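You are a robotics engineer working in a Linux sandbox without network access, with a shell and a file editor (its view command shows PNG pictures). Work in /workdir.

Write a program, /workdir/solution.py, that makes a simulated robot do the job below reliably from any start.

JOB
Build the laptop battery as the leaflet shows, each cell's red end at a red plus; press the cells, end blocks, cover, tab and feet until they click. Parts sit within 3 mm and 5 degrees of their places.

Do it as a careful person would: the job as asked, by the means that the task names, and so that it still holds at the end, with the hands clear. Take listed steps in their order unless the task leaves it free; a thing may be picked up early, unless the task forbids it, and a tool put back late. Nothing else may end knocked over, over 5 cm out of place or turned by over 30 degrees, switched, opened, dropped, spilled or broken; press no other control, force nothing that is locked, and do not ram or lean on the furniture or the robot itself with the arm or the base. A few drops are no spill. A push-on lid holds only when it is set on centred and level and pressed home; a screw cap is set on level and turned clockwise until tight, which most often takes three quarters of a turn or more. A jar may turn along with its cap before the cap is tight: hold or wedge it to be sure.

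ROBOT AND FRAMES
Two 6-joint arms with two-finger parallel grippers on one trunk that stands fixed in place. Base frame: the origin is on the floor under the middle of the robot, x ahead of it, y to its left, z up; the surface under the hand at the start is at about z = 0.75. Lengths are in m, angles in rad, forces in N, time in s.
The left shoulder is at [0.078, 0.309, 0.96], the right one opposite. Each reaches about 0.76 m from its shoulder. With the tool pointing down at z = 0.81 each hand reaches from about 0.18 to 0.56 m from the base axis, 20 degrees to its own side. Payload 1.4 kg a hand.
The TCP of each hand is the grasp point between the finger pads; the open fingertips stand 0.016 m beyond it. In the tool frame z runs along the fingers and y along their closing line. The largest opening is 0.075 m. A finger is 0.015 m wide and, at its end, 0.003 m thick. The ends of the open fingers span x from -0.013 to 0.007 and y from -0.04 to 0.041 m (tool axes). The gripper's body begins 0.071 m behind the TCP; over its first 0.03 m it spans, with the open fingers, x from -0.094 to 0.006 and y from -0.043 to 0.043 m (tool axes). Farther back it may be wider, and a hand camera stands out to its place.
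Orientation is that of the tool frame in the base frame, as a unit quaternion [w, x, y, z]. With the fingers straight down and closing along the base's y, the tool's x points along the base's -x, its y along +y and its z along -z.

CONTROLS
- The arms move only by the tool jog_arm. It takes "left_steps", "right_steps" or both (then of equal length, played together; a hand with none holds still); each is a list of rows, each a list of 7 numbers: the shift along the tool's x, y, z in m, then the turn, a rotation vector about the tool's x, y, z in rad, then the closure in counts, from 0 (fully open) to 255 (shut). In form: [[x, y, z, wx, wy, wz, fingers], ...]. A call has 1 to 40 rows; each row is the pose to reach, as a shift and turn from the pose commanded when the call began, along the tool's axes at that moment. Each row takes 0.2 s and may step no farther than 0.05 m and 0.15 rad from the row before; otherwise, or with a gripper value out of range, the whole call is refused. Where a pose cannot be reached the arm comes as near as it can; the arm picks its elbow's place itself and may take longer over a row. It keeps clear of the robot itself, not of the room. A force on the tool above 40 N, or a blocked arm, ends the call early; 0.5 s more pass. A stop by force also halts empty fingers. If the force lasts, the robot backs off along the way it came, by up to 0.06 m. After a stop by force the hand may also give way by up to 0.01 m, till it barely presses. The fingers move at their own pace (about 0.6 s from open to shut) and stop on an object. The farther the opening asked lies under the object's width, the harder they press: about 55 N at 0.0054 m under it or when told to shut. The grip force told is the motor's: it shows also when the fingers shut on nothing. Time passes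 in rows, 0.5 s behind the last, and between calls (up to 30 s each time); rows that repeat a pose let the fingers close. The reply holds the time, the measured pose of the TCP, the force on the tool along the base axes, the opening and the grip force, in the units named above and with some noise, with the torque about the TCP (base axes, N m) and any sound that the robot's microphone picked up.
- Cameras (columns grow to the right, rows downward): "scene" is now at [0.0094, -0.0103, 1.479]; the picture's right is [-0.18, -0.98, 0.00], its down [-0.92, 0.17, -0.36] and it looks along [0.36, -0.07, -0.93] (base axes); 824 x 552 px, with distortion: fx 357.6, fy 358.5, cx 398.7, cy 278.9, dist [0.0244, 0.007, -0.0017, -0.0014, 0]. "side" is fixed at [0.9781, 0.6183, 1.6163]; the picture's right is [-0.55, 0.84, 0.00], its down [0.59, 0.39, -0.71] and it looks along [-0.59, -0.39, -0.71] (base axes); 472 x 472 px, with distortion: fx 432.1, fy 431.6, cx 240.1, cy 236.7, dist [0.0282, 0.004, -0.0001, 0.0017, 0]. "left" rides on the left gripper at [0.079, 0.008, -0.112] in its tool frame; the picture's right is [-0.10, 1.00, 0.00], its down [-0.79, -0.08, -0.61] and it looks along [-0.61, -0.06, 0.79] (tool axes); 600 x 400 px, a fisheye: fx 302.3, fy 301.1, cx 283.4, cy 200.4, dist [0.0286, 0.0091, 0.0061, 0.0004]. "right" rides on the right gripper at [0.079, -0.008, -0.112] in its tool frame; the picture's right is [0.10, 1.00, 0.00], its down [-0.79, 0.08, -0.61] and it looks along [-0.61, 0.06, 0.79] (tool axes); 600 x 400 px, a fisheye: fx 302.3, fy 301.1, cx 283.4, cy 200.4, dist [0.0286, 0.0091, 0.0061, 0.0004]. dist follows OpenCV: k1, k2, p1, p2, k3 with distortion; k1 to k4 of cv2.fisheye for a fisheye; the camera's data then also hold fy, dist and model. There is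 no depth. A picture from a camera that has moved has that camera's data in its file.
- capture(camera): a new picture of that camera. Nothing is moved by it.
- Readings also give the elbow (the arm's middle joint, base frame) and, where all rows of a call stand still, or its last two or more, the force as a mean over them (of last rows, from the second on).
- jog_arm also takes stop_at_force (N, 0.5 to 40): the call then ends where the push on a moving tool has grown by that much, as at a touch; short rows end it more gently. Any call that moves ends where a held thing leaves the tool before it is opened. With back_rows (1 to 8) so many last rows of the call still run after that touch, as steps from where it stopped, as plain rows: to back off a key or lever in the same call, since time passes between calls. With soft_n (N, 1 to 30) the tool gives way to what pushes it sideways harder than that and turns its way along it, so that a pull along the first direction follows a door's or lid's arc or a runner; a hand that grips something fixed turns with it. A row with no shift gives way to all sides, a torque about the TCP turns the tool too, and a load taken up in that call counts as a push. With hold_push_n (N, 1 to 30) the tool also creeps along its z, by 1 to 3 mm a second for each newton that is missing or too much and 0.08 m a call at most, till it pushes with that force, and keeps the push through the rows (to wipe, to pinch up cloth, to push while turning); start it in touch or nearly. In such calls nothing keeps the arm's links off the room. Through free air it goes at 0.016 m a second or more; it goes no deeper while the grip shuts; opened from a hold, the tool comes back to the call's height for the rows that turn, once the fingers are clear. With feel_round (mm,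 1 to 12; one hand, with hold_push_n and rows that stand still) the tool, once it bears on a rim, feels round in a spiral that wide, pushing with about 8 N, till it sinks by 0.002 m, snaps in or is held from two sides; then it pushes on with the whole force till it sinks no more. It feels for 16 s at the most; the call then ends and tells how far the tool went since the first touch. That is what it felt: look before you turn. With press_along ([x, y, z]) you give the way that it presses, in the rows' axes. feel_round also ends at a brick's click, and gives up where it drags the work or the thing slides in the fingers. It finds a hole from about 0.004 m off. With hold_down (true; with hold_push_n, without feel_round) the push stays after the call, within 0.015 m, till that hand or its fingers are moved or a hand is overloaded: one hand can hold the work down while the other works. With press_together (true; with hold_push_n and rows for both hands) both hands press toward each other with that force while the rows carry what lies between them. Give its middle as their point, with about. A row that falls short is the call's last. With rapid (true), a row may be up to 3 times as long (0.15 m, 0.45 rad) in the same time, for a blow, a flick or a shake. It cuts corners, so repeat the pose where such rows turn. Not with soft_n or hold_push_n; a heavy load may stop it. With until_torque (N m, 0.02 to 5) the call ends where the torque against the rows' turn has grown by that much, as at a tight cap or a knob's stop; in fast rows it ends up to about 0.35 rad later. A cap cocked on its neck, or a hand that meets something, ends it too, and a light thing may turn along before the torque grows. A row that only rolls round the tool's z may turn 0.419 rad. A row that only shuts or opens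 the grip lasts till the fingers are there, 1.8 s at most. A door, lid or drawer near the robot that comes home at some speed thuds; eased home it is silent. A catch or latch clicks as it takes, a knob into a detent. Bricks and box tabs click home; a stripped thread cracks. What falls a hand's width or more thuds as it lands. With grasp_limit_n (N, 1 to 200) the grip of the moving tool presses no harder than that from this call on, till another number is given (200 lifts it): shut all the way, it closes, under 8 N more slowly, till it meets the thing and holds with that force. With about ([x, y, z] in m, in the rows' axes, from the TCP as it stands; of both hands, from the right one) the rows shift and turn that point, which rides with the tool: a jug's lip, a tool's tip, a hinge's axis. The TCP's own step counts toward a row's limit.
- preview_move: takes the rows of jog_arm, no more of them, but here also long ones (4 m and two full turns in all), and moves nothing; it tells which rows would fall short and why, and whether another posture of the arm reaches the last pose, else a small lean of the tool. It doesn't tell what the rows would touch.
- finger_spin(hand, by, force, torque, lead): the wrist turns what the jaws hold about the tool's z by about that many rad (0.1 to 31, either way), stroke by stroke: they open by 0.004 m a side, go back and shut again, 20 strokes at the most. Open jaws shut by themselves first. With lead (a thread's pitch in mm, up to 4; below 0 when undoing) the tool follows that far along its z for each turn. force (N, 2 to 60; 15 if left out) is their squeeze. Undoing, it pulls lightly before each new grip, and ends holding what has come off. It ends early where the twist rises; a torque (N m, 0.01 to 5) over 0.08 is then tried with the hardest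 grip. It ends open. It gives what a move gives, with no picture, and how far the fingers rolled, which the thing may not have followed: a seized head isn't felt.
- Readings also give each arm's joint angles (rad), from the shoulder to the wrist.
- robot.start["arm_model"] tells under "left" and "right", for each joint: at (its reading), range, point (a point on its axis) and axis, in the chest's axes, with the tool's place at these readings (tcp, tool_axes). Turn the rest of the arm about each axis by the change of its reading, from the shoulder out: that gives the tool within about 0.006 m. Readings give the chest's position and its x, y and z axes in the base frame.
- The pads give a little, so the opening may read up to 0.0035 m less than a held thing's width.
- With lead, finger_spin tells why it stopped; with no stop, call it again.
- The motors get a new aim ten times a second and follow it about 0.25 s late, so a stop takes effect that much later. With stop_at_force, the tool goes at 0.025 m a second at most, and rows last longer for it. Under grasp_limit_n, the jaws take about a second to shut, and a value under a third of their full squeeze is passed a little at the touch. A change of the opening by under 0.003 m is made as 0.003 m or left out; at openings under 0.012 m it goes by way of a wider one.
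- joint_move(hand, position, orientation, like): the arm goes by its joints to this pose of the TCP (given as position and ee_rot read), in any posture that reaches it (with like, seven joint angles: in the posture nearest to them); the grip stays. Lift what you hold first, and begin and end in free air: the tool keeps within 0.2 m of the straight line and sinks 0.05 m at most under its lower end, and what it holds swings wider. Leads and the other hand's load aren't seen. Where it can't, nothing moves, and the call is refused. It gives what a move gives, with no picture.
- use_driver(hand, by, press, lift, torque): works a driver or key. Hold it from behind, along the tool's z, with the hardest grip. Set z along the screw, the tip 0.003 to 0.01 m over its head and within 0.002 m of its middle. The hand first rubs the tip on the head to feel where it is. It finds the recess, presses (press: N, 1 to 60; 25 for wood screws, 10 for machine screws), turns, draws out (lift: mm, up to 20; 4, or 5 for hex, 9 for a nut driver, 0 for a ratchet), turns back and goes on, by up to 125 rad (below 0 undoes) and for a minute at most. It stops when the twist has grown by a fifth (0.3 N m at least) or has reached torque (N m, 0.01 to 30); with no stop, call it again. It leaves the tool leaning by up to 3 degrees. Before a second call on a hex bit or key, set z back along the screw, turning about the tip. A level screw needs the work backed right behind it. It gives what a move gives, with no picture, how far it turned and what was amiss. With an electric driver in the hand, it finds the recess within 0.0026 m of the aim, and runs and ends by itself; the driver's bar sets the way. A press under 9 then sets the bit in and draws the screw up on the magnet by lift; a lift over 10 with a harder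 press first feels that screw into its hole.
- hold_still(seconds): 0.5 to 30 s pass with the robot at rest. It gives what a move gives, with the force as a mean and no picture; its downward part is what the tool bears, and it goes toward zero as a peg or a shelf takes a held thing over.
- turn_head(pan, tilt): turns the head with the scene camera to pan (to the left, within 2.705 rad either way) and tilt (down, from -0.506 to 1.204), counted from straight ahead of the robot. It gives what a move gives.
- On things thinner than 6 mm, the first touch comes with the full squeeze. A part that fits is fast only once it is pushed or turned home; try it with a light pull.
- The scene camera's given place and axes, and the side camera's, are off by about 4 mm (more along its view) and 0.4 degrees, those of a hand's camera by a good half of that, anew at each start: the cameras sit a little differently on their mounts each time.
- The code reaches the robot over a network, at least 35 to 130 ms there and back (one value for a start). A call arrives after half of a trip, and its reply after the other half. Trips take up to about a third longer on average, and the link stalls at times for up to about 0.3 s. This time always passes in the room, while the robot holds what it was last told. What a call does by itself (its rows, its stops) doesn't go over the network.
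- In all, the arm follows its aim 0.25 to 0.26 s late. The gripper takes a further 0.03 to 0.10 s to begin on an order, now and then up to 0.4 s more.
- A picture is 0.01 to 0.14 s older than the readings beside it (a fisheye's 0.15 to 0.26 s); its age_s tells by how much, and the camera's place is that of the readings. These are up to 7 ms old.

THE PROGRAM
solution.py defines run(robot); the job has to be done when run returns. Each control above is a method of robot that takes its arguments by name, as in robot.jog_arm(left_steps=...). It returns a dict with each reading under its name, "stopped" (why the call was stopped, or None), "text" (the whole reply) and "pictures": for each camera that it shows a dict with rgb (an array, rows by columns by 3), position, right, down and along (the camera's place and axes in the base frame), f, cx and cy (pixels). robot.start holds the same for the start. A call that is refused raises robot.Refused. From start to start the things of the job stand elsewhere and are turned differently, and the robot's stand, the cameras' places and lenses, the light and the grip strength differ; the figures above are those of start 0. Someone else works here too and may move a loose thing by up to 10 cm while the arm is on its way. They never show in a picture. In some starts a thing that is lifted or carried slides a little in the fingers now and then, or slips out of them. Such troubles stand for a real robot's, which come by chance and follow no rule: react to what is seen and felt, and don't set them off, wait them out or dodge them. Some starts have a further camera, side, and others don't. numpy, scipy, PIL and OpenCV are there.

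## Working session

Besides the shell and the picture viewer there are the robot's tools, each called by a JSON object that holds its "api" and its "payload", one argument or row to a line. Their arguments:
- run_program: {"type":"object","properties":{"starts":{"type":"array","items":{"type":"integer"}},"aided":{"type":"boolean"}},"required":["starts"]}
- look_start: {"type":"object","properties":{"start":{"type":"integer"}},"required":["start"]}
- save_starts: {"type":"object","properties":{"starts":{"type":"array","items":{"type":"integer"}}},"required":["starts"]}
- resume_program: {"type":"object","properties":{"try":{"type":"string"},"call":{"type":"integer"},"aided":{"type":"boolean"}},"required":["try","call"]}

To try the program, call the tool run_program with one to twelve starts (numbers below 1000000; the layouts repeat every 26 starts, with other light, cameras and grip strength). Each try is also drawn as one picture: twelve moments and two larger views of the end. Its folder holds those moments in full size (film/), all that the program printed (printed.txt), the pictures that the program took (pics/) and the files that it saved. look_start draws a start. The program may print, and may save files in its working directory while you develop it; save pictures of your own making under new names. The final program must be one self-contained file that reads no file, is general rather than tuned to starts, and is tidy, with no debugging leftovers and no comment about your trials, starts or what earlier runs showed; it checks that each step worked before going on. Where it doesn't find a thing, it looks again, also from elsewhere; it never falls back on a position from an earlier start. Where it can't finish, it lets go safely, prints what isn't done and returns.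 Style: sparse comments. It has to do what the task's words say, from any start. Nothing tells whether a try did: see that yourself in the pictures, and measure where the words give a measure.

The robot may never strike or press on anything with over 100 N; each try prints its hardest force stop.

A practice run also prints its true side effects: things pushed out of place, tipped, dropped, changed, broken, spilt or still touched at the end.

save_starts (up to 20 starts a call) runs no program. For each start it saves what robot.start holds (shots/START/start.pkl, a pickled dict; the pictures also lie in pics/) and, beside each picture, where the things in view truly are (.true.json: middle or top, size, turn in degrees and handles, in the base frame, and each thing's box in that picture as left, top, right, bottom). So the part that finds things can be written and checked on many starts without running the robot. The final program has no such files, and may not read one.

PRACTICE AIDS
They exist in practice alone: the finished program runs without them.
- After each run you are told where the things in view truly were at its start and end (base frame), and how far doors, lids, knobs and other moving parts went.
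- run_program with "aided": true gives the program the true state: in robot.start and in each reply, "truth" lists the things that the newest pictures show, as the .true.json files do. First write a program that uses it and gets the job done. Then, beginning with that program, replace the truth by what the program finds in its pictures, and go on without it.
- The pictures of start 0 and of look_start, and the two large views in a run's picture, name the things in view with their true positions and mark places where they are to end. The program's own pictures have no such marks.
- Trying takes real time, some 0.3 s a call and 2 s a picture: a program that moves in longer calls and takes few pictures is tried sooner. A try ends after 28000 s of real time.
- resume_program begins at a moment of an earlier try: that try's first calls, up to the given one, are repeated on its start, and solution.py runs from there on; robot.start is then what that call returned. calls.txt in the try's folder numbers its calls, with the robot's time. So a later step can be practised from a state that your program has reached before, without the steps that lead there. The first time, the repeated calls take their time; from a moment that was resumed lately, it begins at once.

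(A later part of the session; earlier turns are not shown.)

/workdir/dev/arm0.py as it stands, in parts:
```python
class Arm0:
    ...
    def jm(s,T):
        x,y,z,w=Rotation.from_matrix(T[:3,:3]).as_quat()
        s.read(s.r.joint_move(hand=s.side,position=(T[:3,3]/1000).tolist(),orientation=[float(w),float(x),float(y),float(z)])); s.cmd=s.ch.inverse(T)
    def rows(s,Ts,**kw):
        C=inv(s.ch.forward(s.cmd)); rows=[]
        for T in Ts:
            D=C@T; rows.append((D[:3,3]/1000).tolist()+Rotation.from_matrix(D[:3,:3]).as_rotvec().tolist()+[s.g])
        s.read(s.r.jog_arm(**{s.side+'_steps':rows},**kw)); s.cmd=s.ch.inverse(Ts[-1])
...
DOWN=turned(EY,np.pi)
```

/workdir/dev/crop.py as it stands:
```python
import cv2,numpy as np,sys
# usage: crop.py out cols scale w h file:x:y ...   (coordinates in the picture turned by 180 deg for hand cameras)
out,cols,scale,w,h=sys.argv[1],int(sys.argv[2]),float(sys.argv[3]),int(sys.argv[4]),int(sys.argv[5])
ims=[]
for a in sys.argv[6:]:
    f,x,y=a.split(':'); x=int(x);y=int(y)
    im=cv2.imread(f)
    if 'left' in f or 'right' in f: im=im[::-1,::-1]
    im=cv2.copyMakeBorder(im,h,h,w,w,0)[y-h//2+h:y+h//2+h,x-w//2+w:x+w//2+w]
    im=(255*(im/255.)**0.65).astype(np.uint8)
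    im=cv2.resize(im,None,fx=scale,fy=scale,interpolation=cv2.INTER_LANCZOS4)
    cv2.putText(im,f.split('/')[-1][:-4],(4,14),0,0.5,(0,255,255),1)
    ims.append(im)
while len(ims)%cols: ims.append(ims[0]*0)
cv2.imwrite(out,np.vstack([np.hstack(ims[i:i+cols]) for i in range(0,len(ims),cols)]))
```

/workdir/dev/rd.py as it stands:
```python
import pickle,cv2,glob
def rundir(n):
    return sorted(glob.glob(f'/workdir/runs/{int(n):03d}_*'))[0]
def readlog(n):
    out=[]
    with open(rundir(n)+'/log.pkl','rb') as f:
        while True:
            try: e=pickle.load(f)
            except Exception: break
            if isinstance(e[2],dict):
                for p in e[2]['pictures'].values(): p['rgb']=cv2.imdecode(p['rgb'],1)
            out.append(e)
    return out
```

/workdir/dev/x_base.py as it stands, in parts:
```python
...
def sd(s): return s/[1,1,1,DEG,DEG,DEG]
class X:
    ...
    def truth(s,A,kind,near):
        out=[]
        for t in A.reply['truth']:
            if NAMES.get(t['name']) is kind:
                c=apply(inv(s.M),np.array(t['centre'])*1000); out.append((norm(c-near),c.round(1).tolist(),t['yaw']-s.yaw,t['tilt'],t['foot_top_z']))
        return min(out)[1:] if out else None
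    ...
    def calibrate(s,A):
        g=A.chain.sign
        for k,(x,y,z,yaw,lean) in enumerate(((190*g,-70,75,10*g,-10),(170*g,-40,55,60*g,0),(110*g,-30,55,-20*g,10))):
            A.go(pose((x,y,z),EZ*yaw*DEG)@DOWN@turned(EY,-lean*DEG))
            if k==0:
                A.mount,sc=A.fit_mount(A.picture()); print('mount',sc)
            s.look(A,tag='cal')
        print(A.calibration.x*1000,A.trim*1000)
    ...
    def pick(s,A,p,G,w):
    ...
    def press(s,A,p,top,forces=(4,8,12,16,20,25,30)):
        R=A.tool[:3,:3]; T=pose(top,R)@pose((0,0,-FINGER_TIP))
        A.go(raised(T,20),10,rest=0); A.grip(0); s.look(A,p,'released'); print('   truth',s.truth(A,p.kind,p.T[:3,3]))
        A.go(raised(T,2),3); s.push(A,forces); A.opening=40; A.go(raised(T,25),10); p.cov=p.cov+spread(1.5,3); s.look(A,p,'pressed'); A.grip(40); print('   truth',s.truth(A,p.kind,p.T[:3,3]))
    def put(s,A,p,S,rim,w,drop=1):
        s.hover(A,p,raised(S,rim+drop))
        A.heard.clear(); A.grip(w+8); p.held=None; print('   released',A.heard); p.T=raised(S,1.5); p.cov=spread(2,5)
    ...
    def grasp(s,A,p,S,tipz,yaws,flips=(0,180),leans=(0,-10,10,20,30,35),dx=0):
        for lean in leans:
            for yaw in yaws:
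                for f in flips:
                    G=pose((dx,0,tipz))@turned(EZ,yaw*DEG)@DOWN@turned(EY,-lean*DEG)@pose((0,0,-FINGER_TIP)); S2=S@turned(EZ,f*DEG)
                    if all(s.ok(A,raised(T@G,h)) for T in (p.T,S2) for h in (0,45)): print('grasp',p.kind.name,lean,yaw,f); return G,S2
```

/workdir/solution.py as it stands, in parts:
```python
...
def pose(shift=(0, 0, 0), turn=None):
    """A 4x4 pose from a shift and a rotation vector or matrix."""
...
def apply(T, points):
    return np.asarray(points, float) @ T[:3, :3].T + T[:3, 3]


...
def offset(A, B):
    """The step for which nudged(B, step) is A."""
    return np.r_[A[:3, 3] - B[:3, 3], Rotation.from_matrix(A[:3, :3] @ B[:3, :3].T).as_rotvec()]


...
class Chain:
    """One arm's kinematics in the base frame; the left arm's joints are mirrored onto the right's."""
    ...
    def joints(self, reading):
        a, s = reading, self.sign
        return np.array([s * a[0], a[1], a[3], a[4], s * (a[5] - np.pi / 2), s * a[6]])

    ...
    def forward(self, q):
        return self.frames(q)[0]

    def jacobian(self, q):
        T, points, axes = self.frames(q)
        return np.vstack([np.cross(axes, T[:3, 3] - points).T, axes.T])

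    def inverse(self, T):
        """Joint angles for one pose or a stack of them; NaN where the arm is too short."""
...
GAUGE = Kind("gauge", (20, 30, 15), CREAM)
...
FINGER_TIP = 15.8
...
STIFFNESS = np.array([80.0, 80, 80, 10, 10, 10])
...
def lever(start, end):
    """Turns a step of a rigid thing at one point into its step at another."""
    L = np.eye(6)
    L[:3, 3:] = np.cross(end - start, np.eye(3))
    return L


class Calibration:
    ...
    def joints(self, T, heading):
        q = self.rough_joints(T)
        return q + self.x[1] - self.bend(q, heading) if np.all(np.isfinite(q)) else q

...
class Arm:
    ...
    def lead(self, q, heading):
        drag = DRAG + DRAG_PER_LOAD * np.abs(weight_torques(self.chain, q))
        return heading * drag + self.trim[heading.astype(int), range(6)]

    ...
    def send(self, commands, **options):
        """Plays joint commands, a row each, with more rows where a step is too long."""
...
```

```bash
cd /workdir && grep -v '^ \[\|^\[\[' runs/011_start5/printed.txt | tr -s ' ' | cut -c1-170; ls runs/011_start5/pics/*.png | xargs -n1 basename | tr '\n' ' '
```

```text
mount 0.32954382932828435
5 look cal 0.56/493 0.66/382 corr [ 0.54 2.36 3.34 1.11 0.55 -0.5 ] part None
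7 look cal 0.63/312 0.63/239 corr [ 1.13 -0.91 -0.61 -0.19 -0.24 0.24] part None
9 look cal 0.68/140 0.78/1082 corr [-0.1 -0.58 -0.22 -0. -0.27 0.05] part None
grasp gauge 20 -90 180
12 look over 0.54/291 0.0/0 0.71/103 corr [-3.48 1.08 -0.7 0.03 0.57 0.05] part [340.13 -40.83 -3.07 -0.02 0.1 10.35]
14 look near 0.52/274 0.0/0 0.67/114 corr [-0.23 0.09 0.56 0.04 0.07 0.03] part [340.04 -40.85 -3.08 -0.03 0.02 10.41]
grasp err [ 0.15 -0.03 -0.44 -0.32 0.33 0.07]
18 look closed 0.45/214 0.0/0 0.2/73 corr [ 0.39 -0.41 -0.36 -0. 0.12 -0.07] part [340.04 -40.85 -3.08 -0.03 0.02 10.41]
width 29.3 held [ 0.47 1.65 -1.78 -0.34 -0.22 0.09]
21 look above 0.46/231 0.61/471 0.38/95 corr [ 0.71 1.45 -0.77 0.29 -0.07 0.16] part [-112.69 0.82 41.58 -0.28 0.75 -179.91]
23 look settle 0.45/197 0.66/567 0.42/81 corr [-0.36 -0.38 0.06 0.02 -0. 0.02] part [-114.46 1.67 21. 0.13 0.45 179.74]
 err [ 0.99 1.67 -1.5 -0.13 -0.45 -0.26]
25 look settle 0.45/204 0.64/561 0.41/79 corr [ 0.19 0.3 0.02 0.03 0. -0.02] part [-113.42 0.51 21.05 0.09 0.36 179.74]
 err [ 2.03 0.51 -1.45 -0.09 -0.36 -0.26]
27 look settle 0.45/205 0.63/562 0.34/81 corr [-0.18 -0.09 0.09 0. 0.02 0.03] part [-115.76 -1.71 19.04 0.01 1.14 -179.87]
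 err [-0.31 -1.71 -3.46 -0.01 -1.14 0.13]
29 look settle 0.44/210 0.65/550 0.45/98 corr [ 0.02 0.04 -0.18 0.01 -0. 0.03] part [-115.26 1.09 22.9 -0.31 0.06 -179.99]
 err [ 0.19 1.09 0.4 0.31 -0.06 0.01]
 released []
33 look released 0.45/253 0.6/434 0.77/101 corr [ 0.08 -0.73 -1.4 -0.09 -0.11 0. ] part [-115.01 0.08 13.94 -0.08 0.43 -179.05]
 truth ([-116.0, 0.0, 14.0], 181.0, 0, [0.766, 0.781])
 push 4 [-1.9 -2.6 6.3] [ 0.62 0.31 -1.15 -0.06 -0.03 -0.08] tipz 21.6 []
 push 8 [-5.7 -5.4 9.7] [ 1.56 0.38 -2.22 -0.12 -0.19 -0.09] tipz 20.6 []
 push 12 [-2.8 -3.5 13.2] [ 2.34 -0.49 -3.53 -0.3 -0.63 -0.08] tipz 19.2 []
 push 16 [-4.3 -3.7 17.5] [ 3.24 -0.88 -4.63 -0.39 -0.85 -0.12] tipz 18.1 []
 push 20 [-1.9 -1.5 22.1] [ 3.01 -2.13 -5.36 -0.56 -1.07 -0.02] tipz 17.3 []
 push 25 [ 3.2 1.3 26.4] [ 4.82 -3.77 -7.8 -0.96 -1.48 -0.03] tipz 14.9 []
 push 30 [ 3. 2.8 30.2] [ 7.18 -4.88 -13.45 -1.5 -1.93 -0.04] tipz 9.2 []
44 look pressed 0.45/253 0.59/391 0.88/98 corr [-0.1 0.15 -0.06 0.08 -0.01 0.06] part [-114.99 0.2 13.91 0.2 0.59 -178.38]
 truth ([-116.0, 0.0, 14.0], 181.0, 0, [0.766, 0.781])
grasp tab 0 0 0
48 look over 0.71/511 0.69/409 0.73/100 corr [ 0.13 -0.35 -0.16 -0.1 -0.03 0.05] part [ 208.5 -109.97 4.66 0. -0.02 -1.4 ]
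50 look near 0.74/542 0.7/322 0.68/91 corr [ 0.23 0.31 0.44 0.1 0.01 -0. ] part [ 208.36 -109.68 4.27 -0.14 -0.05 -1.34]
grasp err [ 0.85 -0.07 -0.44 -0.13 -0.13 -0.36]
54 look closed 0.73/550 0.72/356 0.53/44 corr [ 0.39 -0.12 -0.24 -0. -0.08 -0.08] part [ 208.44 -110.03 4.23 -0.21 -0.03 -1.82]
width 25.4 held [ 0.18 1.28 -1.66 -0.28 -0.02 0.06]
57 look cover 0.48/602 0.71/444 0.73/1166 corr [-0.16 0.36 0.47 0.25 -0.06 -0.03] part [ 0.24 -97.97 6.76 -0.03 0.08 0.08]
59 look above 0.46/552 0.74/418 0.39/72 corr [-0.15 -0.66 0.32 0. -0. 0.14] part [ -1.75 -86.9 42.6 0.11 0.1 0.4 ]
61 look settle 0.46/577 0.74/348 0.44/72 corr [ 0.44 -0.03 -0. 0.03 -0.12 -0.04] part [ 0.23 -84.15 21.93 0.56 -0.04 0.18]
 err [-0. 0.71 -0.4 0.58 -0.12 0.1 ]
63 look settle 0.46/577 0.75/353 0.43/72 corr [ 0.02 0.03 0.12 0.04 -0.01 -0.04] part [ 0.65 -83.88 22.27 0.34 0.27 -0.08]
 err [ 0.42 0.99 -0.06 0.36 0.18 -0.16]
65 look settle 0.48/585 0.73/325 0.44/71 corr [-0.1 0.29 0.03 0.06 0.01 -0.06] part [ -0.21 -85.16 21.92 0.16 0.04 0.08]
 err [-0.45 -0.3 -0.41 0.19 -0.05 0. ]
67 look settle 0.46/549 0.74/343 0.42/72 corr [ 0.06 -0.12 -0.07 0. -0.02 0.01] part [ -0.01 -83.9 23.24 0.47 0.17 -0.02]
 err [-0.24 0.97 0.91 0.5 0.08 -0.1 ]
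 released []
71 look released 0.45/571 0.72/545 0.54/92 corr [-0.49 -0.29 -0.53 -0.01 -0.01 0.07] part [ 0.77 -84.14 18.79 -0.04 0.45 -0.05]
 truth ([-0.0, -85.0, 20.0], 0.0, 0, [0.775, 0.785])
 push 4 [-4.9 -2.2 5.5] [ 0.03 -0.59 -0.79 -0.08 -0.04 0.03] tipz 24.7 []
 push 8 [-1.1 -0.3 10.4] [ 0.15 -0.5 -1.28 0.01 -0.1 0.05] tipz 24.2 []
 push 12 [-3.6 -1.9 13.5] [ 0.18 -0.8 -2.07 -0.08 -0.15 0.07] tipz 23.4 []
 push 16 [-2.1 -1.7 16.7] [-0.34 -0.78 -3.51 -0.04 -0.16 0.03] tipz 22.0 ['heard: snap']
79 look pressed 0.44/523 0.7/447 0.51/79 corr [-0.51 -0.19 -0.08 -0.02 0.09 0.06] part [ 0.44 -84.51 17.45 -0.55 -0.36 -0.52]
 truth ([-0.0, -85.0, 18.0], 0.0, 0, [0.773, 0.783])
mount 0.2953998414249065
85 look cal 0.48/418 0.61/463 corr [2. 3.27 2.37 1.39 2.99 8.44] part None
87 look cal 0.49/369 0.71/182 corr [-3.58 -2.88 -0.7 -0.84 0.02 -0.07] part None
89 look cal 0.56/217 0.8/918 corr [-0.58 -1.8 0.03 0.03 -0.32 0.03] part None
grasp cell 10 -90 0
92 look over 0.54/489 0.0/0 0.46/194 corr [-0.51 0.75 -0.4 -0.06 -0.22 -0.1 ] part [-277.99 -98.77 8.72 0.01 0.56 0.16]
94 look near 0.54/487 0.0/0 0.38/215 corr [-0.52 0.57 0.24 0.04 -0.07 0.08] part [-278.16 -98.64 8.69 -0. 0.67 -0.13]
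grasp err [-0.46 0.21 -0.29 -0.32 -0.23 0.34]
98 look closed 0.53/507 0.0/0 0.34/137 corr [-0.04 0.06 0.13 0.02 -0.07 0.02] part [-278.16 -98.43 8.78 -0. 0.78 -0.14]
width 17.2 held [-0.33 0.24 -0.28 -0.19 -0.02 0.24]
101 look above 0.55/228 0.57/412 0.31/137 corr [-1.33 0.49 0.69 0.08 0.07 0.18] part [-70.93 17.55 42.77 -0.13 0.37 0.26]
103 look settle 0.56/253 0.6/416 0.32/131 corr [ 0.06 0.49 0.81 0.09 -0.03 0.01] part [-70.19 15.66 22.09 -0.13 0.06 0.07]
 err [-1.19 -1.64 -0.91 -0.13 0.06 0.07]
105 look settle 0.54/265 0.6/416 0.37/117 corr [ 0.2 0.18 0.23 0.03 -0.03 -0.04] part [-69.61 14.91 18.84 -0.26 0.79 -0.19]
 err [-0.61 -2.39 -4.16 -0.26 0.79 -0.19]
107 look settle 0.55/258 0.59/437 0.32/133 corr [-0.24 -0.03 0.18 0. 0.03 -0.02] part [-69.34 16.95 23.74 0.11 0.12 0.02]
 err [-0.34 -0.35 0.74 0.11 0.12 0.02]
 released []
111 look released 0.5/220 0.52/462 0.33/133 corr [-0.22 -0.37 -0.95 -0.07 0.09 -0.02] part [-69.72 16.34 13.21 -0.67 -0.78 -0.26]
 truth ([-70.0, 17.0, 19.0], 0.0, 2, [0.769, 0.789])
 push 4 [-3. 1.1 5.4] [-1.28 -0.1 -1.84 -0.18 0.17 -0.01] tipz 25.8 []
 push 8 [-4.1 2.7 8.1] [-2.31 -1.2 -5.7 -0.54 0.56 -0.03] tipz 21.9 []
 push 12 [-5.8 5. 12.3] [-2.1 -1.65 -6.39 -0.75 0.57 -0.04] tipz 21.2 []
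 push 16 [ 4.2 -3.7 18.7] [-2.19 -1.95 -7.16 -0.88 0.65 0.07] tipz 20.4 []
calls 117 real s 229 cpu s 5
Traceback (most recent call last):
 File "solution.py", line 829, in run
 try: _run(_LOG)
 ~~~~^^^^^^
 File "solution.py", line 804, in run
 x.pick(L,p,G,18); x.put(L,p,S,10,18); x.press(L,p,(u,v,21))
 ~~~~~~~^^^^^^^^^^^^^^
 File "solution.py", line 779, in press
 A.go(raised(T,2),3); s.push(A,forces); A.opening=40; A.go(raised(T,25),10); p.cov=p.cov+spread(1.5,3); s.look(A,p,'pressed'); A.grip(40); print(' truth',s.truth(A,p.kind
 ~~~~~~^^^^^^^^^^
 File "solution.py", line 773, in push
 A.send(list(np.linspace(A.command,c,4)[1:])); print(' push',F,A.force,sd(offset(A.tool,T0)),'tipz',round(apply(A.tool,(0,0,FINGER_TIP))[2],1),A.heard)
 ~~~~~~^^^^^^^^^^^^^^^^^^^^^^^^^^^^^^^^^^^^^^
 File "solution.py", line 637, in send
 raise Trouble(f"the {self.side} arm stopped short: {self.reply['stopped'] or 'out of reach'}")
<run_path>.Trouble: the left arm stopped short: stopped in row 3 (left hand): the force on the tool passed its limit at 40 N (the readings are from after the stop); the c
000_left.png 000_right.png 000_scene.png 000_side.png 005_right.png 006_right.png 008_right.png 011_right.png 014_right.png 017_right.png 022_right.png 026_right.png 028_right.png 031_right.png 033_right.png 036_right.png 041_right.png 054_right.png 059_right.png 062_right.png 067_right.png 071_right.png 073_right.png 076_right.png 078_right.png 081_right.png 083_right.png 088_right.png 097_right.png 104_left.png 105_left.png 107_left.png 110_left.png 113_left.png 116_left.png 120_left.png 124_left.png 126_left.png 128_left.png 131_left.png 135_left.png 
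```

```bash
cd /workdir && P=runs/011_start5/pics; python3 dev/crop.py tmp/a.png 3 2.6 200 150 $P/014_right.png:315:235 $P/033_right.png:315:235 $P/036_right.png:315:270 $P/081_right.png:315:235 $P/083_right.png:315:270 $P/088_right.png:315:270 $P/128_left.png:285:235 $P/131_left.png:285:235 $P/135_left.png:285:275; python3 - <<'E'
import sys; sys.path+=['dev']
from rd import *
L=readlog(11)
for i,(n,k,r) in enumerate(L):
    if isinstance(r,dict):
        x=[l for l in r.get('text','').splitlines() if not l.startswith(('left','right','time','chest','head pan'))]
        if x and n!='capture' and i: print(i,n,x)
print(L[-1][2]['text'])
E
```

```text
76 jog_arm ['heard: snap']
117 jog_arm ['heard: snap', 'stops so far: 1, the hardest at 40 N', 'stopped in row 3 (left hand): the force on the tool passed its limit at 40 N (the readings are from after the stop); the commanded pose is now the measured one']
time_s: 197.3
left_position: [0.4664, 0.009, 0.7983]
left_ee_rot: [0.066, 0.753, 0.65, -0.073]
left_ft_force: [-0.9, 0.4, 2.1]
left_torque: [0.04, -0.06, 0.01]
left_grip_width: 0.0
left_gripper_force: 0.1
left_joint angles: [0.641, 1.049, 0.0, 0.953, 1.04, 1.4, -1.066]
left_elbow: [0.2592, 0.1511, 1.0919]
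right_position: [0.1998, -0.4331, 0.9633]
right_ee_rot: [-0.001, -0.002, 1.0, -0.007]
right_ft_force: [0.1, 0.3, -0.3]
right_torque: [-0.03, -0.01, 0.01]
right_grip_width: 0.0402
right_gripper_force: 0.0
right_joint angles: [-0.618, -0.178, 0.0, 2.053, 1.26, 1.583, -0.621]
right_elbow: [0.0381, -0.285, 1.2199]
left joints allow a turn about the tool's z of: [0.873, -3.142]
chest position: [-0.0001, -0.0, 0.96]
chest axes: [[1.0, 0.0, 0.0001], [0.0, 1.0, 0.0], [-0.0001, 0.0, 1.0]]
head pan, tilt: [-0.213, 1.063]
heard: snap
stops so far: 1, the hardest at 40 N
stopped in row 3 (left hand): the force on the tool passed its limit at 40 N (the readings are from after the stop); the commanded pose is now the measured one
```

View /workdir/tmp/a.png

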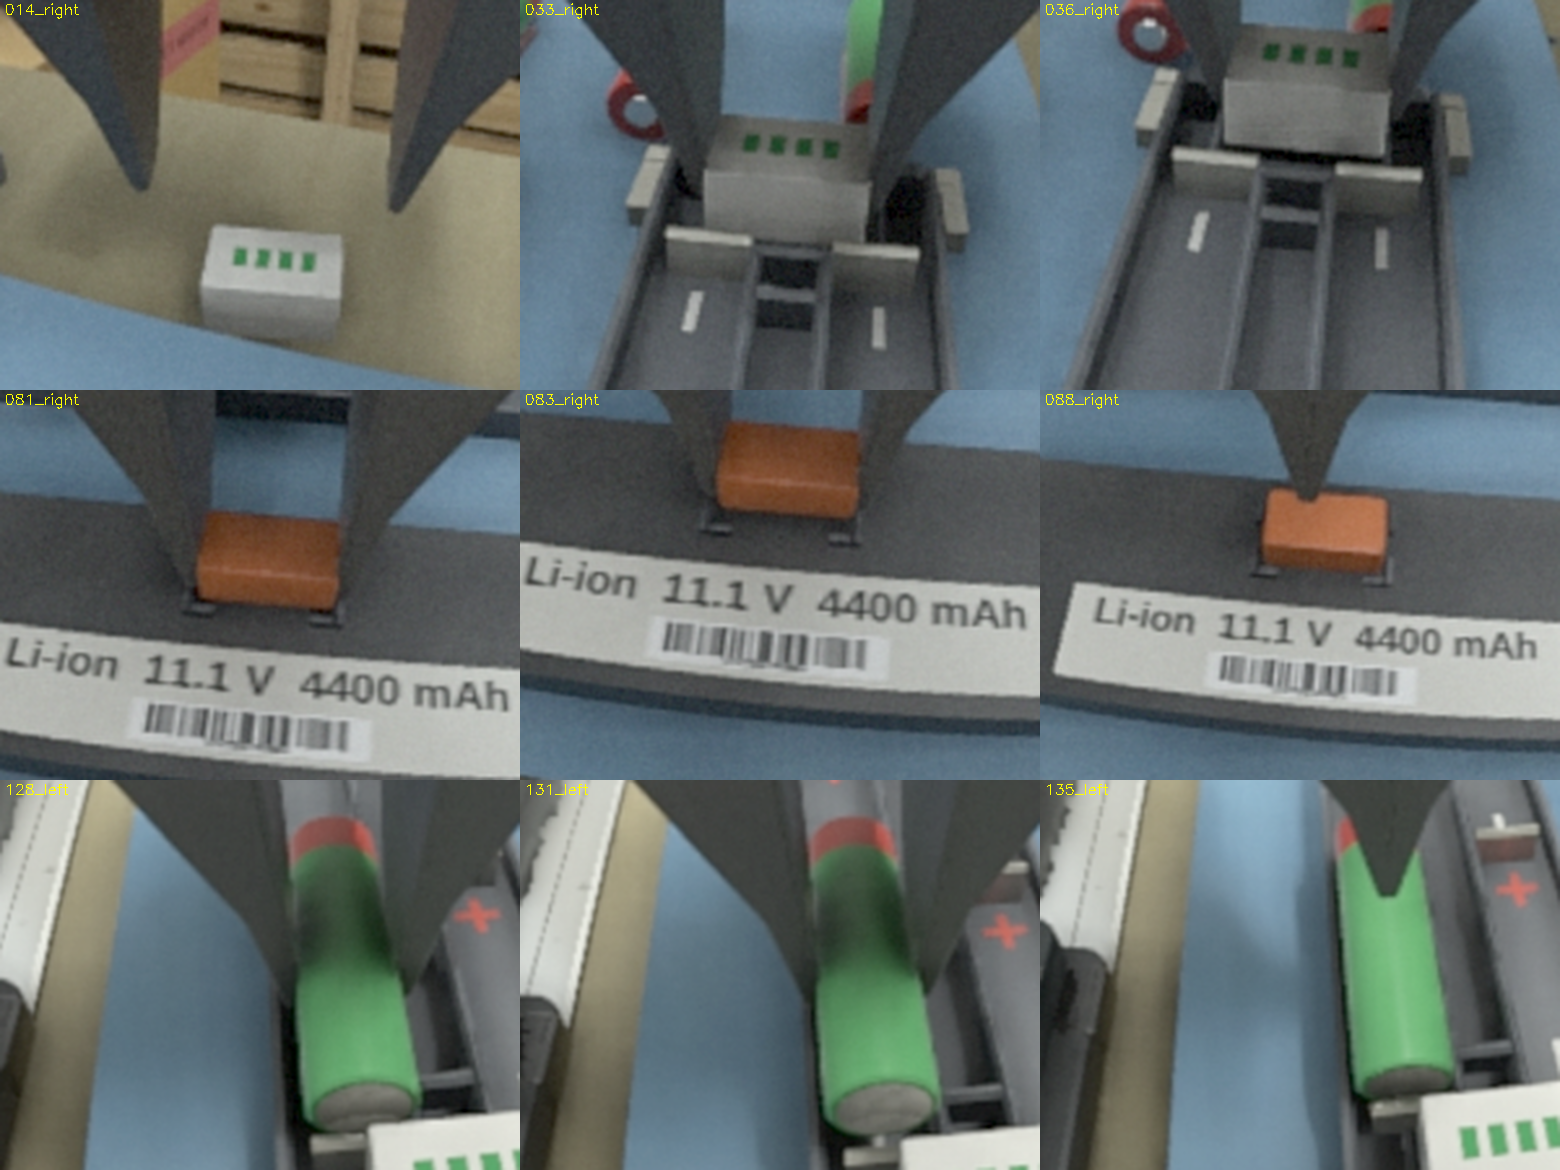

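```bash
cd /workdir && cat > dev/logwrap.py <<'E'


# ======== development only ========
import pickle as _pk, time as _tm
class _Log:
    def __init__(s, robot):
        s._r = robot; s.start = robot.start; s.Refused = robot.Refused; s.n = 0; s.old = []
        if globals().get('_REPLAY'):
            import sys; sys.path += ['/workdir/dev']
            from rd import readlog
            s.old = readlog(_REPLAY[0])[:_REPLAY[1] + 1]; s.start = s.old[0][2]
        s.f = open('log.pkl', 'wb'); s._put('start', {}, s.start)
    def _put(s, name, kw, r):
        if isinstance(r, dict):
            r = dict(r); r['pictures'] = {c: dict(p, rgb=cv2.imencode('.png', p['rgb'])[1]) for c, p in (r.get('pictures') or {}).items()}
        _pk.dump((name, kw, r), s.f); s.f.flush()
    def __getattr__(s, name):
        def call(**kw):
            s.n += 1
            if s.n < len(s.old):
                assert s.old[s.n][0] == name, ('replay differs', s.n, name)
                r = s.old[s.n][2]; s._put(name, kw, r)
                if s.n == len(s.old) - 1: print('==== live from here')
                if isinstance(r, str): raise s.Refused(r)
                return r
            try: r = getattr(s._r, name)(**kw)
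            except s.Refused as e:
                s._put(name, kw, 'REFUSED ' + str(e)); raise
            s._put(name, kw, r); return r
        return call
_run = run
def run(robot):
    global _LOG
    _LOG = _Log(robot); t = _tm.time(); c = _tm.process_time()
    try: _run(_LOG)
    finally: print('calls', _LOG.n, 'real s', round(_tm.time() - t), 'cpu s', round(_tm.process_time() - c))
E
sed -n 30,46p runs/011_start5/calls.txt | cut -c1-100
cat > tmp/exp2.py <<'E'
_REPLAY=(11,34)
def run(robot):
    x=X(robot); R=x.R; L=x.L
    x.calibrate(R)
    by=lambda k:[p for p in x.parts if p.kind is k]
    p=by(GAUGE)[0]; G,S=x.grasp(R,p,pose((-115.45,0,10.5)),1.5,(90,-90))
    x.pick(R,p,G,30); x.put(R,p,S,11,30)
    def push(A,forces):
        q0=A.q.copy(); J=A.chain.jacobian(q0); tip=lever(np.zeros(3),A.chain.forward(q0)[:3,2]*FINGER_TIP)@J; A.heard.clear(); T0=A.tool
        for F in (4,12,20,24,27,30,33):
            tau=-tip[2]/1000*F; c=q0+tau/STIFFNESS+A.lead(q0,np.array([0,1.,0,0,0,0]))
            A.send(list(np.linspace(A.command,c,4)[1:])+[c]*2); print('   push',F,A.force,sd(offset(A.tool,T0)),'tipz',round(apply(A.tool,(0,0,FINGER_TIP))[2],1),A.heard,x.truth(A,p.kind,p.T[:3,3])); robot.capture(camera='right')
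            if A.heard: break
        A.send(list(np.linspace(A.command,A.q,3)[1:]))
    x.push=push
    x.press(R,p,(-115.45,0,18))
E
cat src/[1-6]*.py dev/x_base.py tmp/exp2.py dev/logwrap.py > solution.py
cat > tmp/jt.py <<'E'
import sys; sys.path+=['dev']
from geo import *
L=readlog(int(sys.argv[1])); C={}; last=L[0][2]
for i,(n,k,r) in enumerate(L):
    if n=='joint_move': w,x,y,z=k['orientation']; C[k['hand']]=pose(np.array(k['position'])*1000,Rotation.from_quat([x,y,z,w]).as_matrix())
    if n=='jog_arm':
        s='left' if 'left_steps' in k else 'right'; ch=Chain(s); Ts=[C[s]@pose(np.array(a[:3])*1000,a[3:6]) for a in k[s+'_steps']]; C[s]=Ts[-1]
        q=ch.joints(r[s+'_joint angles']); Q=ch.inverse(np.array(Ts))
        if str(i) in sys.argv[2:]: print(i,len(Ts),round(r['time_s']-last['time_s'],1),'q',(q*1000).round(),'cmd-q',((Q[-1]-q)*1000).round(),'v',((Q[-4]-Q[-5])*1000).round(1))
    if n!='capture': last=r
E
python3 tmp/jt.py 11 22 24 26 28 60 62 64 66 102 104 106
```

```text
30 56.4 s jog_arm
31 57.8 s jog_arm
32 60.3 s jog_arm
33 60.4 s capture
34 63.2 s jog_arm
35 64.4 s jog_arm
36 65.5 s jog_arm
37 66.7 s jog_arm
38 67.9 s jog_arm
39 69.0 s jog_arm
40 70.2 s jog_arm
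41 71.4 s jog_arm
42 72.7 s jog_arm
43 74.8 s jog_arm
44 74.8 s capture
45 76.0 s jog_arm
46 76.7 s jog_arm
22 18 4.4 q [ 726. 1075.  915.  911. -259. -803.] cmd-q [ 10.  22.  18. -17.  10.  10.] v [ 1.6  1.6  1.6 -1.6  1.6  1.6]
24 19 4.6 q [ 724. 1058.  948.  890. -265. -803.] cmd-q [ 11.  28.   5. -10.  11.   9.] v [ 1.6  1.6  1.6 -1.6  1.6  1.6]
26 20 4.7 q [ 731. 1058.  958.  880. -265. -803.] cmd-q [ 5. 24.  1. -6.  7.  9.] v [ 1.6  1.6  1.6 -1.6  1.6  1.6]
28 20 4.8 q [ 723. 1035.  988.  852. -281. -806.] cmd-q [ 7. 32. -5.  2.  9. 10.] v [ 1.6  1.6  1.6 -1.6  1.6  1.6]
60 18 4.4 q [ 621.  771. 1510.  874.   -7.  616.] cmd-q [  5.  22.   9. -10. -13.  12.] v [ 1.7  1.7  1.7 -1.7 -1.7  1.7]
62 18 4.3 q [ 616.  773. 1504.  881.  -16.  614.] cmd-q [  9.  24.   7.  -7. -10.  13.] v [ 1.7  1.7  1.7 -1.7 -1.7  1.7]
64 18 4.4 q [ 620.  778. 1499.  890.  -16.  614.] cmd-q [  5.  24.   5.  -8. -12.  11.] v [ 1.7  1.7  1.7 -1.7 -1.7  1.7]
66 18 4.3 q [ 618.  775. 1497.  890.  -16.  614.] cmd-q [  6.  28.   5.  -4. -14.   9.] v [ 1.7  1.7  1.7 -1.7 -1.7  1.7]
102 17 4.1 q [-642. 1033. 1000.  991.  170. 1070.] cmd-q [ -8.  29.  -6.  -0. -12.  -7.] v [-1.7  1.7  1.7 -1.7 -1.7 -1.7]
104 18 4.4 q [-644. 1040.  998.  991.  166. 1070.] cmd-q [-6. 24. -4.  0. -7. -7.] v [-1.7  1.7  1.7 -1.7 -1.7 -1.7]
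106 18 4.3 q [-641. 1028. 1004.  986.  173. 1070.] cmd-q [-5. 28. -1. -1. -7. -6.] v [-1.7  1.7  1.7 -1.7 -1.7 -1.7]
```

{"api": "resume_program", "payload": {
  "try": "011_start5",
  "call": 34,
  "aided": true
}}

```text
start 5: the program ran to its end; ended at 79 s after 16 calls; force stops 0; side effects: none; picture: runs/012_start5/film.png
truly, at the start (base frame, m): red protection board middle [0.478, -0.289, 0.769], turned -88.0 degrees; yellow thermal cutout middle [0.284, -0.038, 0.754], turned 44.0 degrees; green round cell middle [0.349, 0.224, 0.769], turned -90.0 degrees; green round cell middle [0.349, 0.128, 0.769], turned 90.0 degrees; green round cell middle [0.407, 0.224, 0.769], turned 90.0 degrees; green round cell middle [0.407, 0.128, 0.769], turned -90.0 degrees; green round cell middle [0.465, 0.224, 0.769], turned -90.0 degrees; green round cell middle [0.465, 0.128, 0.769], turned -90.0 degrees; blue contact block middle [0.301, -0.382, 0.765], turned 163.0 degrees; white charge gauge middle [0.405, -0.394, 0.757], turned -80.0 degrees; black battery cover middle [0.349, -0.054, 0.768], turned -90.0 degrees; orange release tab middle [0.336, -0.262, 0.765], turned -91.0 degrees; grey battery foot middle [0.502, -0.413, 0.755], turned 66.0 degrees; grey battery foot middle [0.289, -0.201, 0.755], turned 178.0 degrees; battery mat board middle [0.407, -0.054, 0.758], turned -90.0 degrees; grey battery shell middle [0.447, -0.054, 0.768], turned -90.0 degrees
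truly, at the end (base frame, m): red protection board middle [0.478, -0.289, 0.769], turned -88.0 degrees; yellow thermal cutout middle [0.284, -0.038, 0.754], turned 44.0 degrees; green round cell middle [0.349, 0.224, 0.769], turned -90.0 degrees; green round cell middle [0.349, 0.128, 0.769], turned 90.0 degrees; green round cell middle [0.407, 0.224, 0.769], turned 90.0 degrees; green round cell middle [0.407, 0.128, 0.769], turned -90.0 degrees; green round cell middle [0.465, 0.224, 0.769], turned -90.0 degrees; green round cell middle [0.465, 0.128, 0.769], turned -90.0 degrees; blue contact block middle [0.301, -0.382, 0.764], turned 163.0 degrees; white charge gauge middle [0.447, 0.062, 0.773], turned 90.0 degrees; black battery cover middle [0.349, -0.054, 0.768], turned -90.0 degrees; orange release tab middle [0.336, -0.262, 0.765], turned -91.0 degrees; grey battery foot middle [0.502, -0.413, 0.755], turned 66.0 degrees; grey battery foot middle [0.289, -0.201, 0.755], turned 178.0 degrees; grey battery shell middle [0.447, -0.054, 0.768], turned -90.0 degrees; f one key middle [0.569, 0.048, 0.774], slid to -0.0 (shut 0.0, open 0.002)
truly, parts that move: top key slides from 0 (shut) to 2 (open) mm: -0 at the start, -0 to -0 on the way, -0 at the end; fan wheel turns from 0 (shut) to 360 (open) degrees: -0 at the start, -0 to -0 on the way, -0 at the end; f one key slides from 0 (shut) to 2 (open) mm: -0 at the start, -0 to -0 on the way, -0 at the end
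-3.07  -0.02   0.1   10.35]
14 look near 0.52/274 0.0/0 0.67/114 corr [-0.23  0.09  0.56  0.04  0.07  0.03] part [340.04 -40.85  -3.08  -0.03   0.02  10.41]
grasp err [ 0.15 -0.03 -0.44 -0.32  0.33  0.07]
18 look closed 0.45/214 0.0/0 0.2/73 corr [ 0.39 -0.41 -0.36 -0.    0.12 -0.07] part [340.04 -40.85  -3.08  -0.03   0.02  10.41]
width 29.3 held [ 0.47  1.65 -1.78 -0.34 -0.22  0.09]
21 look above 0.46/231 0.61/471 0.38/95 corr [ 0.71  1.45 -0.77  0.29 -0.07  0.16] part [-112.69    0.82   41.58   -0.28    0.75 -179.91]
23 look settle 0.45/197 0.66/567 0.42/81 corr [-0.36 -0.38  0.06  0.02 -0.    0.02] part [-114.46    1.67   21.      0.13    0.45  179.74]
   err [ 0.99  1.67 -1.5  -0.13 -0.45 -0.26]
25 look settle 0.45/204 0.64/561 0.41/79 corr [ 0.19  0.3   0.02  0.03  0.   -0.02] part [-113.42    0.51   21.05    0.09    0.36  179.74]
   err [ 2.03  0.51 -1.45 -0.09 -0.36 -0.26]
27 look settle 0.45/205 0.63/562 0.34/81 corr [-0.18 -0.09  0.09  0.    0.02  0.03] part [-115.76   -1.71   19.04    0.01    1.14 -179.87]
   err [-0.31 -1.71 -3.46 -0.01 -1.14  0.13]
29 look settle 0.44/210 0.65/550 0.45/98 corr [ 0.02  0.04 -0.18  0.01 -0.    0.03] part [-115.26    1.09   22.9    -0.31    0.06 -179.99]
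   err [ 0.19  1.09  0.4   0.31 -0.06  0.01]
   released []
33 look released 0.45/253 0.6/434 0.77/101 corr [ 0.08 -0.73 -1.4  -0.09 -0.11  0.  ] part [-115.01    0.08   13.94   -0.08    0.43 -179.05]
   truth ([-116.0, 0.0, 14.0], 181.0, 0, [0.766, 0.781])
==== live from here
   push 4 [-4.4 -4.4  6. ] [ 0.43  0.11 -0.99 -0.08 -0.05 -0.05] tipz 21.8 [] ([-116.0, 0.0, 14.0], 181.0, 1, [0.766, 0.781])
   push 12 [-5.7 -5.1 14.4] [ 3.1  -0.   -3.52 -0.39 -0.74 -0.17] tipz 19.2 [] ([-116.0, 0.0, 13.0], 180.0, 6, [0.765, 0.782])
   push 20 [ 0.4  0.2 21.1] [ 3.84 -2.18 -6.22 -0.62 -1.15 -0.07] tipz 16.5 [] ([-116.0, 0.0, 13.0], 180.0, 6, [0.765, 0.782])
   push 24 [-3.6 -3.1 24.3] [ 5.21 -3.24 -7.89 -1.03 -1.55  0.01] tipz 14.8 [] ([-116.0, 0.0, 13.0], 180.0, 6, [0.765, 0.782])
   push 27 [ 1.9  2.9 28. ] [  5.76  -4.68 -11.89  -1.34  -1.77  -0.05] tipz 10.7 [] ([-116.0, 0.0, 13.0], 180.0, 5, [0.765, 0.782])
   push 30 [ 4.6  2.8 30.7] [  6.3   -5.18 -14.17  -1.45  -1.9    0.06] tipz 8.4 ['heard: snap'] ([-116.0, 0.0, 12.0], 180.0, 1, [0.765, 0.78])
49 look pressed 0.5/262 0.58/344 0.9/96 corr [ 0.   -0.02 -0.06  0.03 -0.03  0.03] part [-115.06    0.1    12.73   -0.      0.69 -179.59]
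   truth ([-116.0, 0.0, 13.0], 180.0, 0, [0.765, 0.78])
calls 50 real s 30 cpu s 2
```

```bash
cd /workdir && python3 dev/crop.py tmp/a.png 3 2.6 200 150 $(ls runs/012_start5/pics/*_right.png | tail -7 | head -6 | sed 's/$/:315:235/')
```

```text
(no output)
```

View /workdir/tmp/a.png

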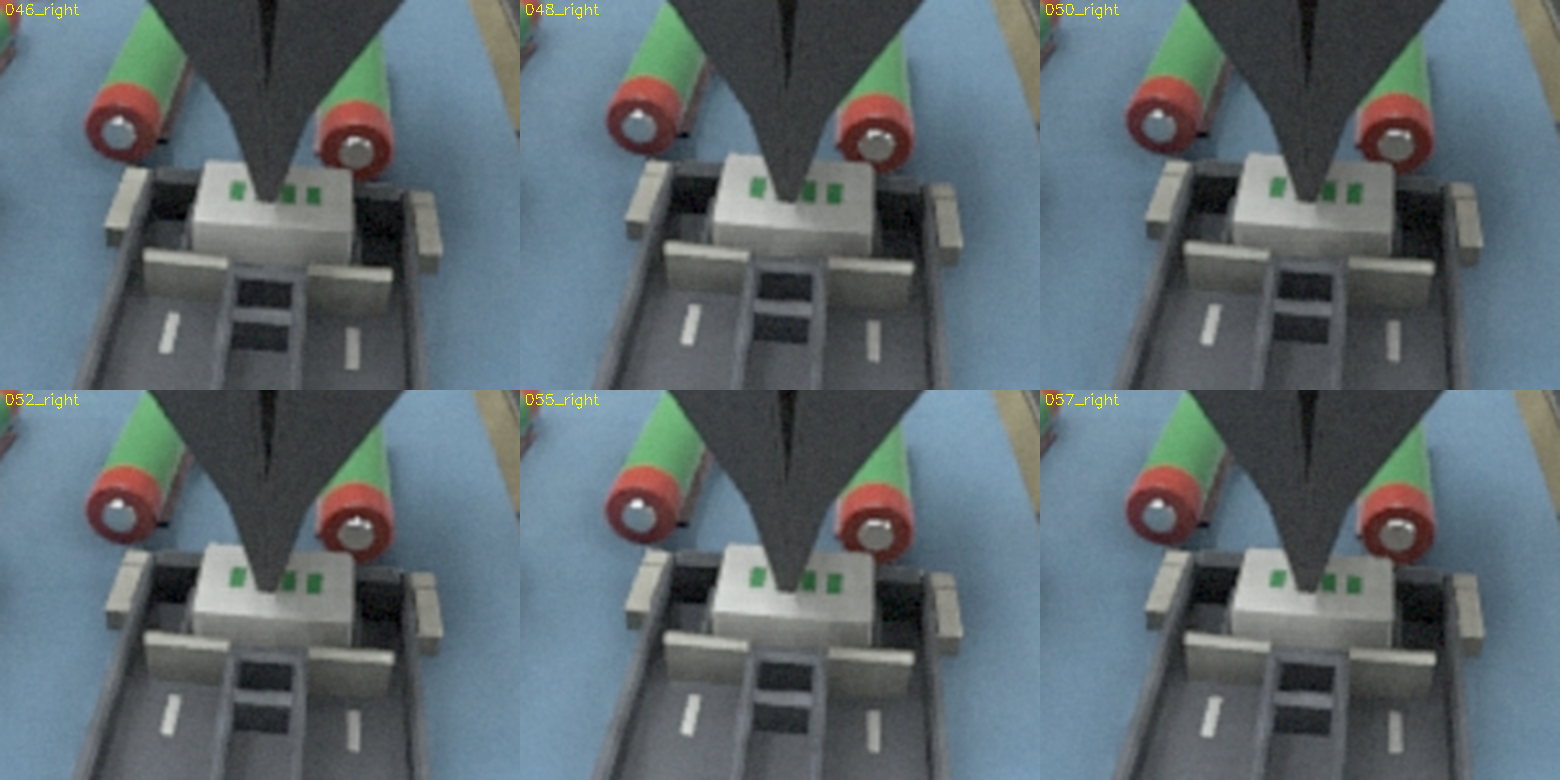

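```bash
cd /workdir
cat > tmp/exp_m.py <<'E'
def run(robot):
    np.set_printoptions(suppress=True,precision=1,linewidth=200)
    L=Arm0(robot,'left');R=Arm0(robot,'right')
    L.jm(pose((200,430,1000))@DOWN)
    rng=np.random.default_rng(0)
    band=np.array([7,27,12,10,11,12])*1e-3; h=np.array([1,1,1,-1,1,1.])
    for q0 in (np.array([.6,.93,.95,.95,-.26,-.8]),np.array([.3,.55,1.6,.95,.05,.5])):
      R.jm(R.ch.forward(q0))
      def trial(name,mask,run,v,h,n=7):
        E=[];P=[]; t=R.last['time_s']
        for k in range(n):
            q=q0+rng.uniform(-1,1,6)*.008*mask; d=h*mask
            R.rows([R.ch.forward(x) for x in [q,q-d*(run+band),q-d*(run+band)]+list(np.linspace(q-d*(run-band),q+d*band,int(run/v)+1)[1:])+[q+d*band]],rapid=True)
            E.append((R.q-q)*1000);P.append(R.T[:3,3]-R.ch.forward(q)[:3,3])
        print(name,run,v,'t',round((R.last['time_s']-t)/n,1),'mean',np.mean(E,0),'sd',np.std(E,0),'pos',np.mean(P,0),np.std(P,0).round(2).tolist(),flush=True)
      for run,v in ((.024,.004),(.024,.008),(.048,.004),(.048,.008),(.048,.016)): trial('all',np.ones(6),run,v,h)
      trial('all-',np.ones(6),.048,.008,h*[1,1,-1,-1,1,1])
      R.rows([R.ch.forward(q0)]*2)
      for run,v in ((.012,.002),(.012,.004),(.024,.004),(.024,.008),(.024,.024),(.048,.008)): trial('wrist',np.array([0,0,0,1,1,1]),run,v,h)
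E
cat src/10_math.py src/20_kin.py dev/arm0.py tmp/exp_m.py dev/logwrap.py > solution.py
```

```text
(no output)
```

{"api": "run_program", "payload": {
  "starts": [7],
  "aided": true
}}

```text
start 7: the program ran to its end; ended at 418 s after 173 calls; force stops 0; side effects: none; picture: runs/013_start7/film.png
truly, at the start (base frame, m): red protection board middle [0.419, -0.426, 0.759], turned 10.0 degrees; yellow thermal cutout middle [0.493, -0.105, 0.765], turned -157.0 degrees; green round cell middle [0.345, 0.212, 0.769], turned -95.0 degrees; green round cell middle [0.337, 0.116, 0.769], turned 85.0 degrees; green round cell middle [0.403, 0.207, 0.769], turned 85.0 degrees; green round cell middle [0.395, 0.112, 0.769], turned -95.0 degrees; green round cell middle [0.495, 0.187, 0.769], turned 81.0 degrees; green round cell middle [0.453, 0.107, 0.769], turned -95.0 degrees; blue contact block middle [0.292, -0.406, 0.757], turned 22.0 degrees; white charge gauge middle [0.252, -0.192, 0.757], turned -13.0 degrees; black battery cover middle [0.322, -0.065, 0.768], turned -95.0 degrees; orange release tab middle [0.275, -0.274, 0.765], turned -66.0 degrees; grey battery foot middle [0.266, -0.347, 0.765], turned 95.0 degrees; grey battery foot middle [0.494, -0.158, 0.755], turned 12.0 degrees; battery mat board middle [0.38, -0.07, 0.758], turned -95.0 degrees; grey battery shell middle [0.42, -0.073, 0.768], turned -95.0 degrees
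truly, at the end (base frame, m): red protection board middle [0.419, -0.426, 0.759], turned 10.0 degrees; yellow thermal cutout middle [0.493, -0.105, 0.765], turned -157.0 degrees; green round cell middle [0.345, 0.212, 0.769], turned -95.0 degrees; green round cell middle [0.337, 0.116, 0.769], turned 85.0 degrees; green round cell middle [0.403, 0.207, 0.769], turned 85.0 degrees; green round cell middle [0.395, 0.112, 0.769], turned -95.0 degrees; green round cell middle [0.495, 0.187, 0.769], turned 81.0 degrees; green round cell middle [0.453, 0.107, 0.769], turned -95.0 degrees; blue contact block middle [0.292, -0.406, 0.757], turned 22.0 degrees; white charge gauge middle [0.252, -0.192, 0.757], turned -13.0 degrees; black battery cover middle [0.322, -0.065, 0.768], turned -95.0 degrees; orange release tab middle [0.275, -0.274, 0.765], turned -66.0 degrees; grey battery foot middle [0.266, -0.347, 0.765], turned 95.0 degrees; grey battery foot middle [0.494, -0.158, 0.755], turned 12.0 degrees; grey battery shell middle [0.42, -0.073, 0.768], turned -95.0 degrees; battery mat board middle [0.38, -0.07, 0.758], turned -95.0 degrees
truly, parts that move: esc key slides from 0 (shut) to 2 (open) mm: -0 at the start, -0 to -0 on the way, -0 at the end; f one key slides from 0 (shut) to 2 (open) mm: -0 at the start, -0 to -0 on the way, -0 at the end
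6] [1.57, 1.97, 1.24]
all- 0.048 0.008 t 2.7 mean [ 2.2 -2.8 10.9 -6.6  0.1  0.1] sd [1.1 4.7 7.  5.6 1.3 2.1] pos [-1.5  0.4 -1.7] [0.65, 1.05, 1.0]
wrist 0.012 0.002 t 2.6 mean [ 0.1  0.   4.4  0.4  0.5 -1.1] sd [0.8 0.  0.9 3.8 2.5 2.8] pos [-1.  -0.5 -1.5] [0.7, 0.62, 0.19]
wrist 0.012 0.004 t 2.0 mean [-0.1  0.   2.   1.7 -1.5 -0.3] sd [0.3 0.  3.5 3.2 2.5 2.6] pos [-1.1 -0.4 -1.1] [0.99, 0.77, 0.94]
wrist 0.024 0.004 t 2.6 mean [ 0.3  0.   1.3  0.9 -1.8  2.3] sd [0.7 0.  1.7 6.2 1.5 1. ] pos [-1.  -0.1 -0.9] [1.5, 0.94, 0.73]
wrist 0.024 0.008 t 2.0 mean [ 0.3  0.   5.3  4.3 -0.9  2.1] sd [1.2 0.  5.2 7.6 2.6 2.3] pos [-2.3 -1.  -2.2] [1.0, 0.4, 1.05]
wrist 0.024 0.024 t 1.6 mean [ 0.4  0.   4.7  1.9 -1.4 -0.4] sd [1.  0.  3.4 5.1 1.  2.2] pos [-1.8 -0.5 -1.9] [1.58, 1.03, 1.04]
wrist 0.048 0.008 t 2.7 mean [-0.1  0.   6.7 -0.4 -2.4 -0.6] sd [0.3 0.  2.2 3.  2.4 1.1] pos [-1.8 -0.5 -2.3] [0.73, 0.59, 0.53]
all 0.024 0.004 t 2.6 mean [-0.3  6.5  3.4 -1.2 -2.3  2.9] sd [2.  3.2 3.7 3.2 1.5 1.7] pos [-1.6  0.1 -2.9] [0.8, 0.51, 0.58]
all 0.024 0.008 t 2.1 mean [ 1.1  7.4  4.4 -0.5 -1.3  2.9] sd [2.  3.3 3.6 5.5 1.8 1.6] pos [-2.3 -0.1 -3.7] [0.57, 0.75, 0.88]
all 0.048 0.004 t 3.8 mean [ 1.9  9.2  0.   0.2 -0.9  2.7] sd [1.  4.8 3.9 3.8 1.1 0.7] pos [-1.2  0.7 -3.3] [0.5, 0.29, 1.02]
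all 0.048 0.008 t 2.6 mean [ 0.3  9.2  0.4  0.5 -4.8  2.6] sd [2.6 2.2 2.4 3.4 1.3 1.6] pos [-1.3  0.7 -3.2] [0.6, 0.75, 0.69]
all 0.048 0.016 t 2.0 mean [ 1.2  3.4 10.9 -4.6 -2.7  0.4] sd [1.6 3.1 6.  5.3 2.  1.3] pos [-3.  -0.  -3.6] [0.76, 0.48, 0.98]
all- 0.048 0.008 t 2.6 mean [ 1.6  5.5  3.5 -2.5 -3.4  3.2] sd [1.7 2.9 2.5 3.3 1.7 2.1] pos [-1.5  0.9 -2.8] [0.49, 0.63, 0.72]
wrist 0.012 0.002 t 2.6 mean [-4.4  9.   2.   1.2 -3.  -0.7] sd [0.9 0.  0.  3.  1.2 0.9] pos [-1.5 -1.7 -3.5] [0.71, 0.36, 0.16]
wrist 0.012 0.004 t 2.0 mean [-3.3  9.   2.   2.5 -4.1 -0.3] sd [0.7 0.  0.  2.1 1.5 0.8] pos [-1.9 -1.5 -3.4] [0.57, 0.37, 0.06]
wrist 0.024 0.004 t 2.6 mean [-3.1  9.   2.   1.9 -1.1  1.8] sd [0.8 0.  0.  1.1 2.6 2.3] pos [-1.7 -1.5 -3.5] [0.22, 0.27, 0.16]
wrist 0.024 0.008 t 2.0 mean [-2.7  9.   2.   4.7 -1.5  1.3] sd [0.5 0.  0.  4.  2.6 3.1] pos [-2.4 -1.5 -3.3] [0.87, 0.39, 0.14]
wrist 0.024 0.024 t 1.6 mean [-3.1  9.   2.   1.7 -3.4 -0.5] sd [0.8 0.  0.  1.9 1.8 1.9] pos [-1.7 -1.3 -3.4] [0.41, 0.34, 0.1]
wrist 0.048 0.008 t 2.6 mean [-1.6  9.   2.   1.7 -1.4  2.4] sd [1.  0.  0.  5.2 1.1 2.5] pos [-1.8 -0.8 -3.5] [1.13, 0.32, 0.14]
calls 173 real s 266 cpu s 1
```

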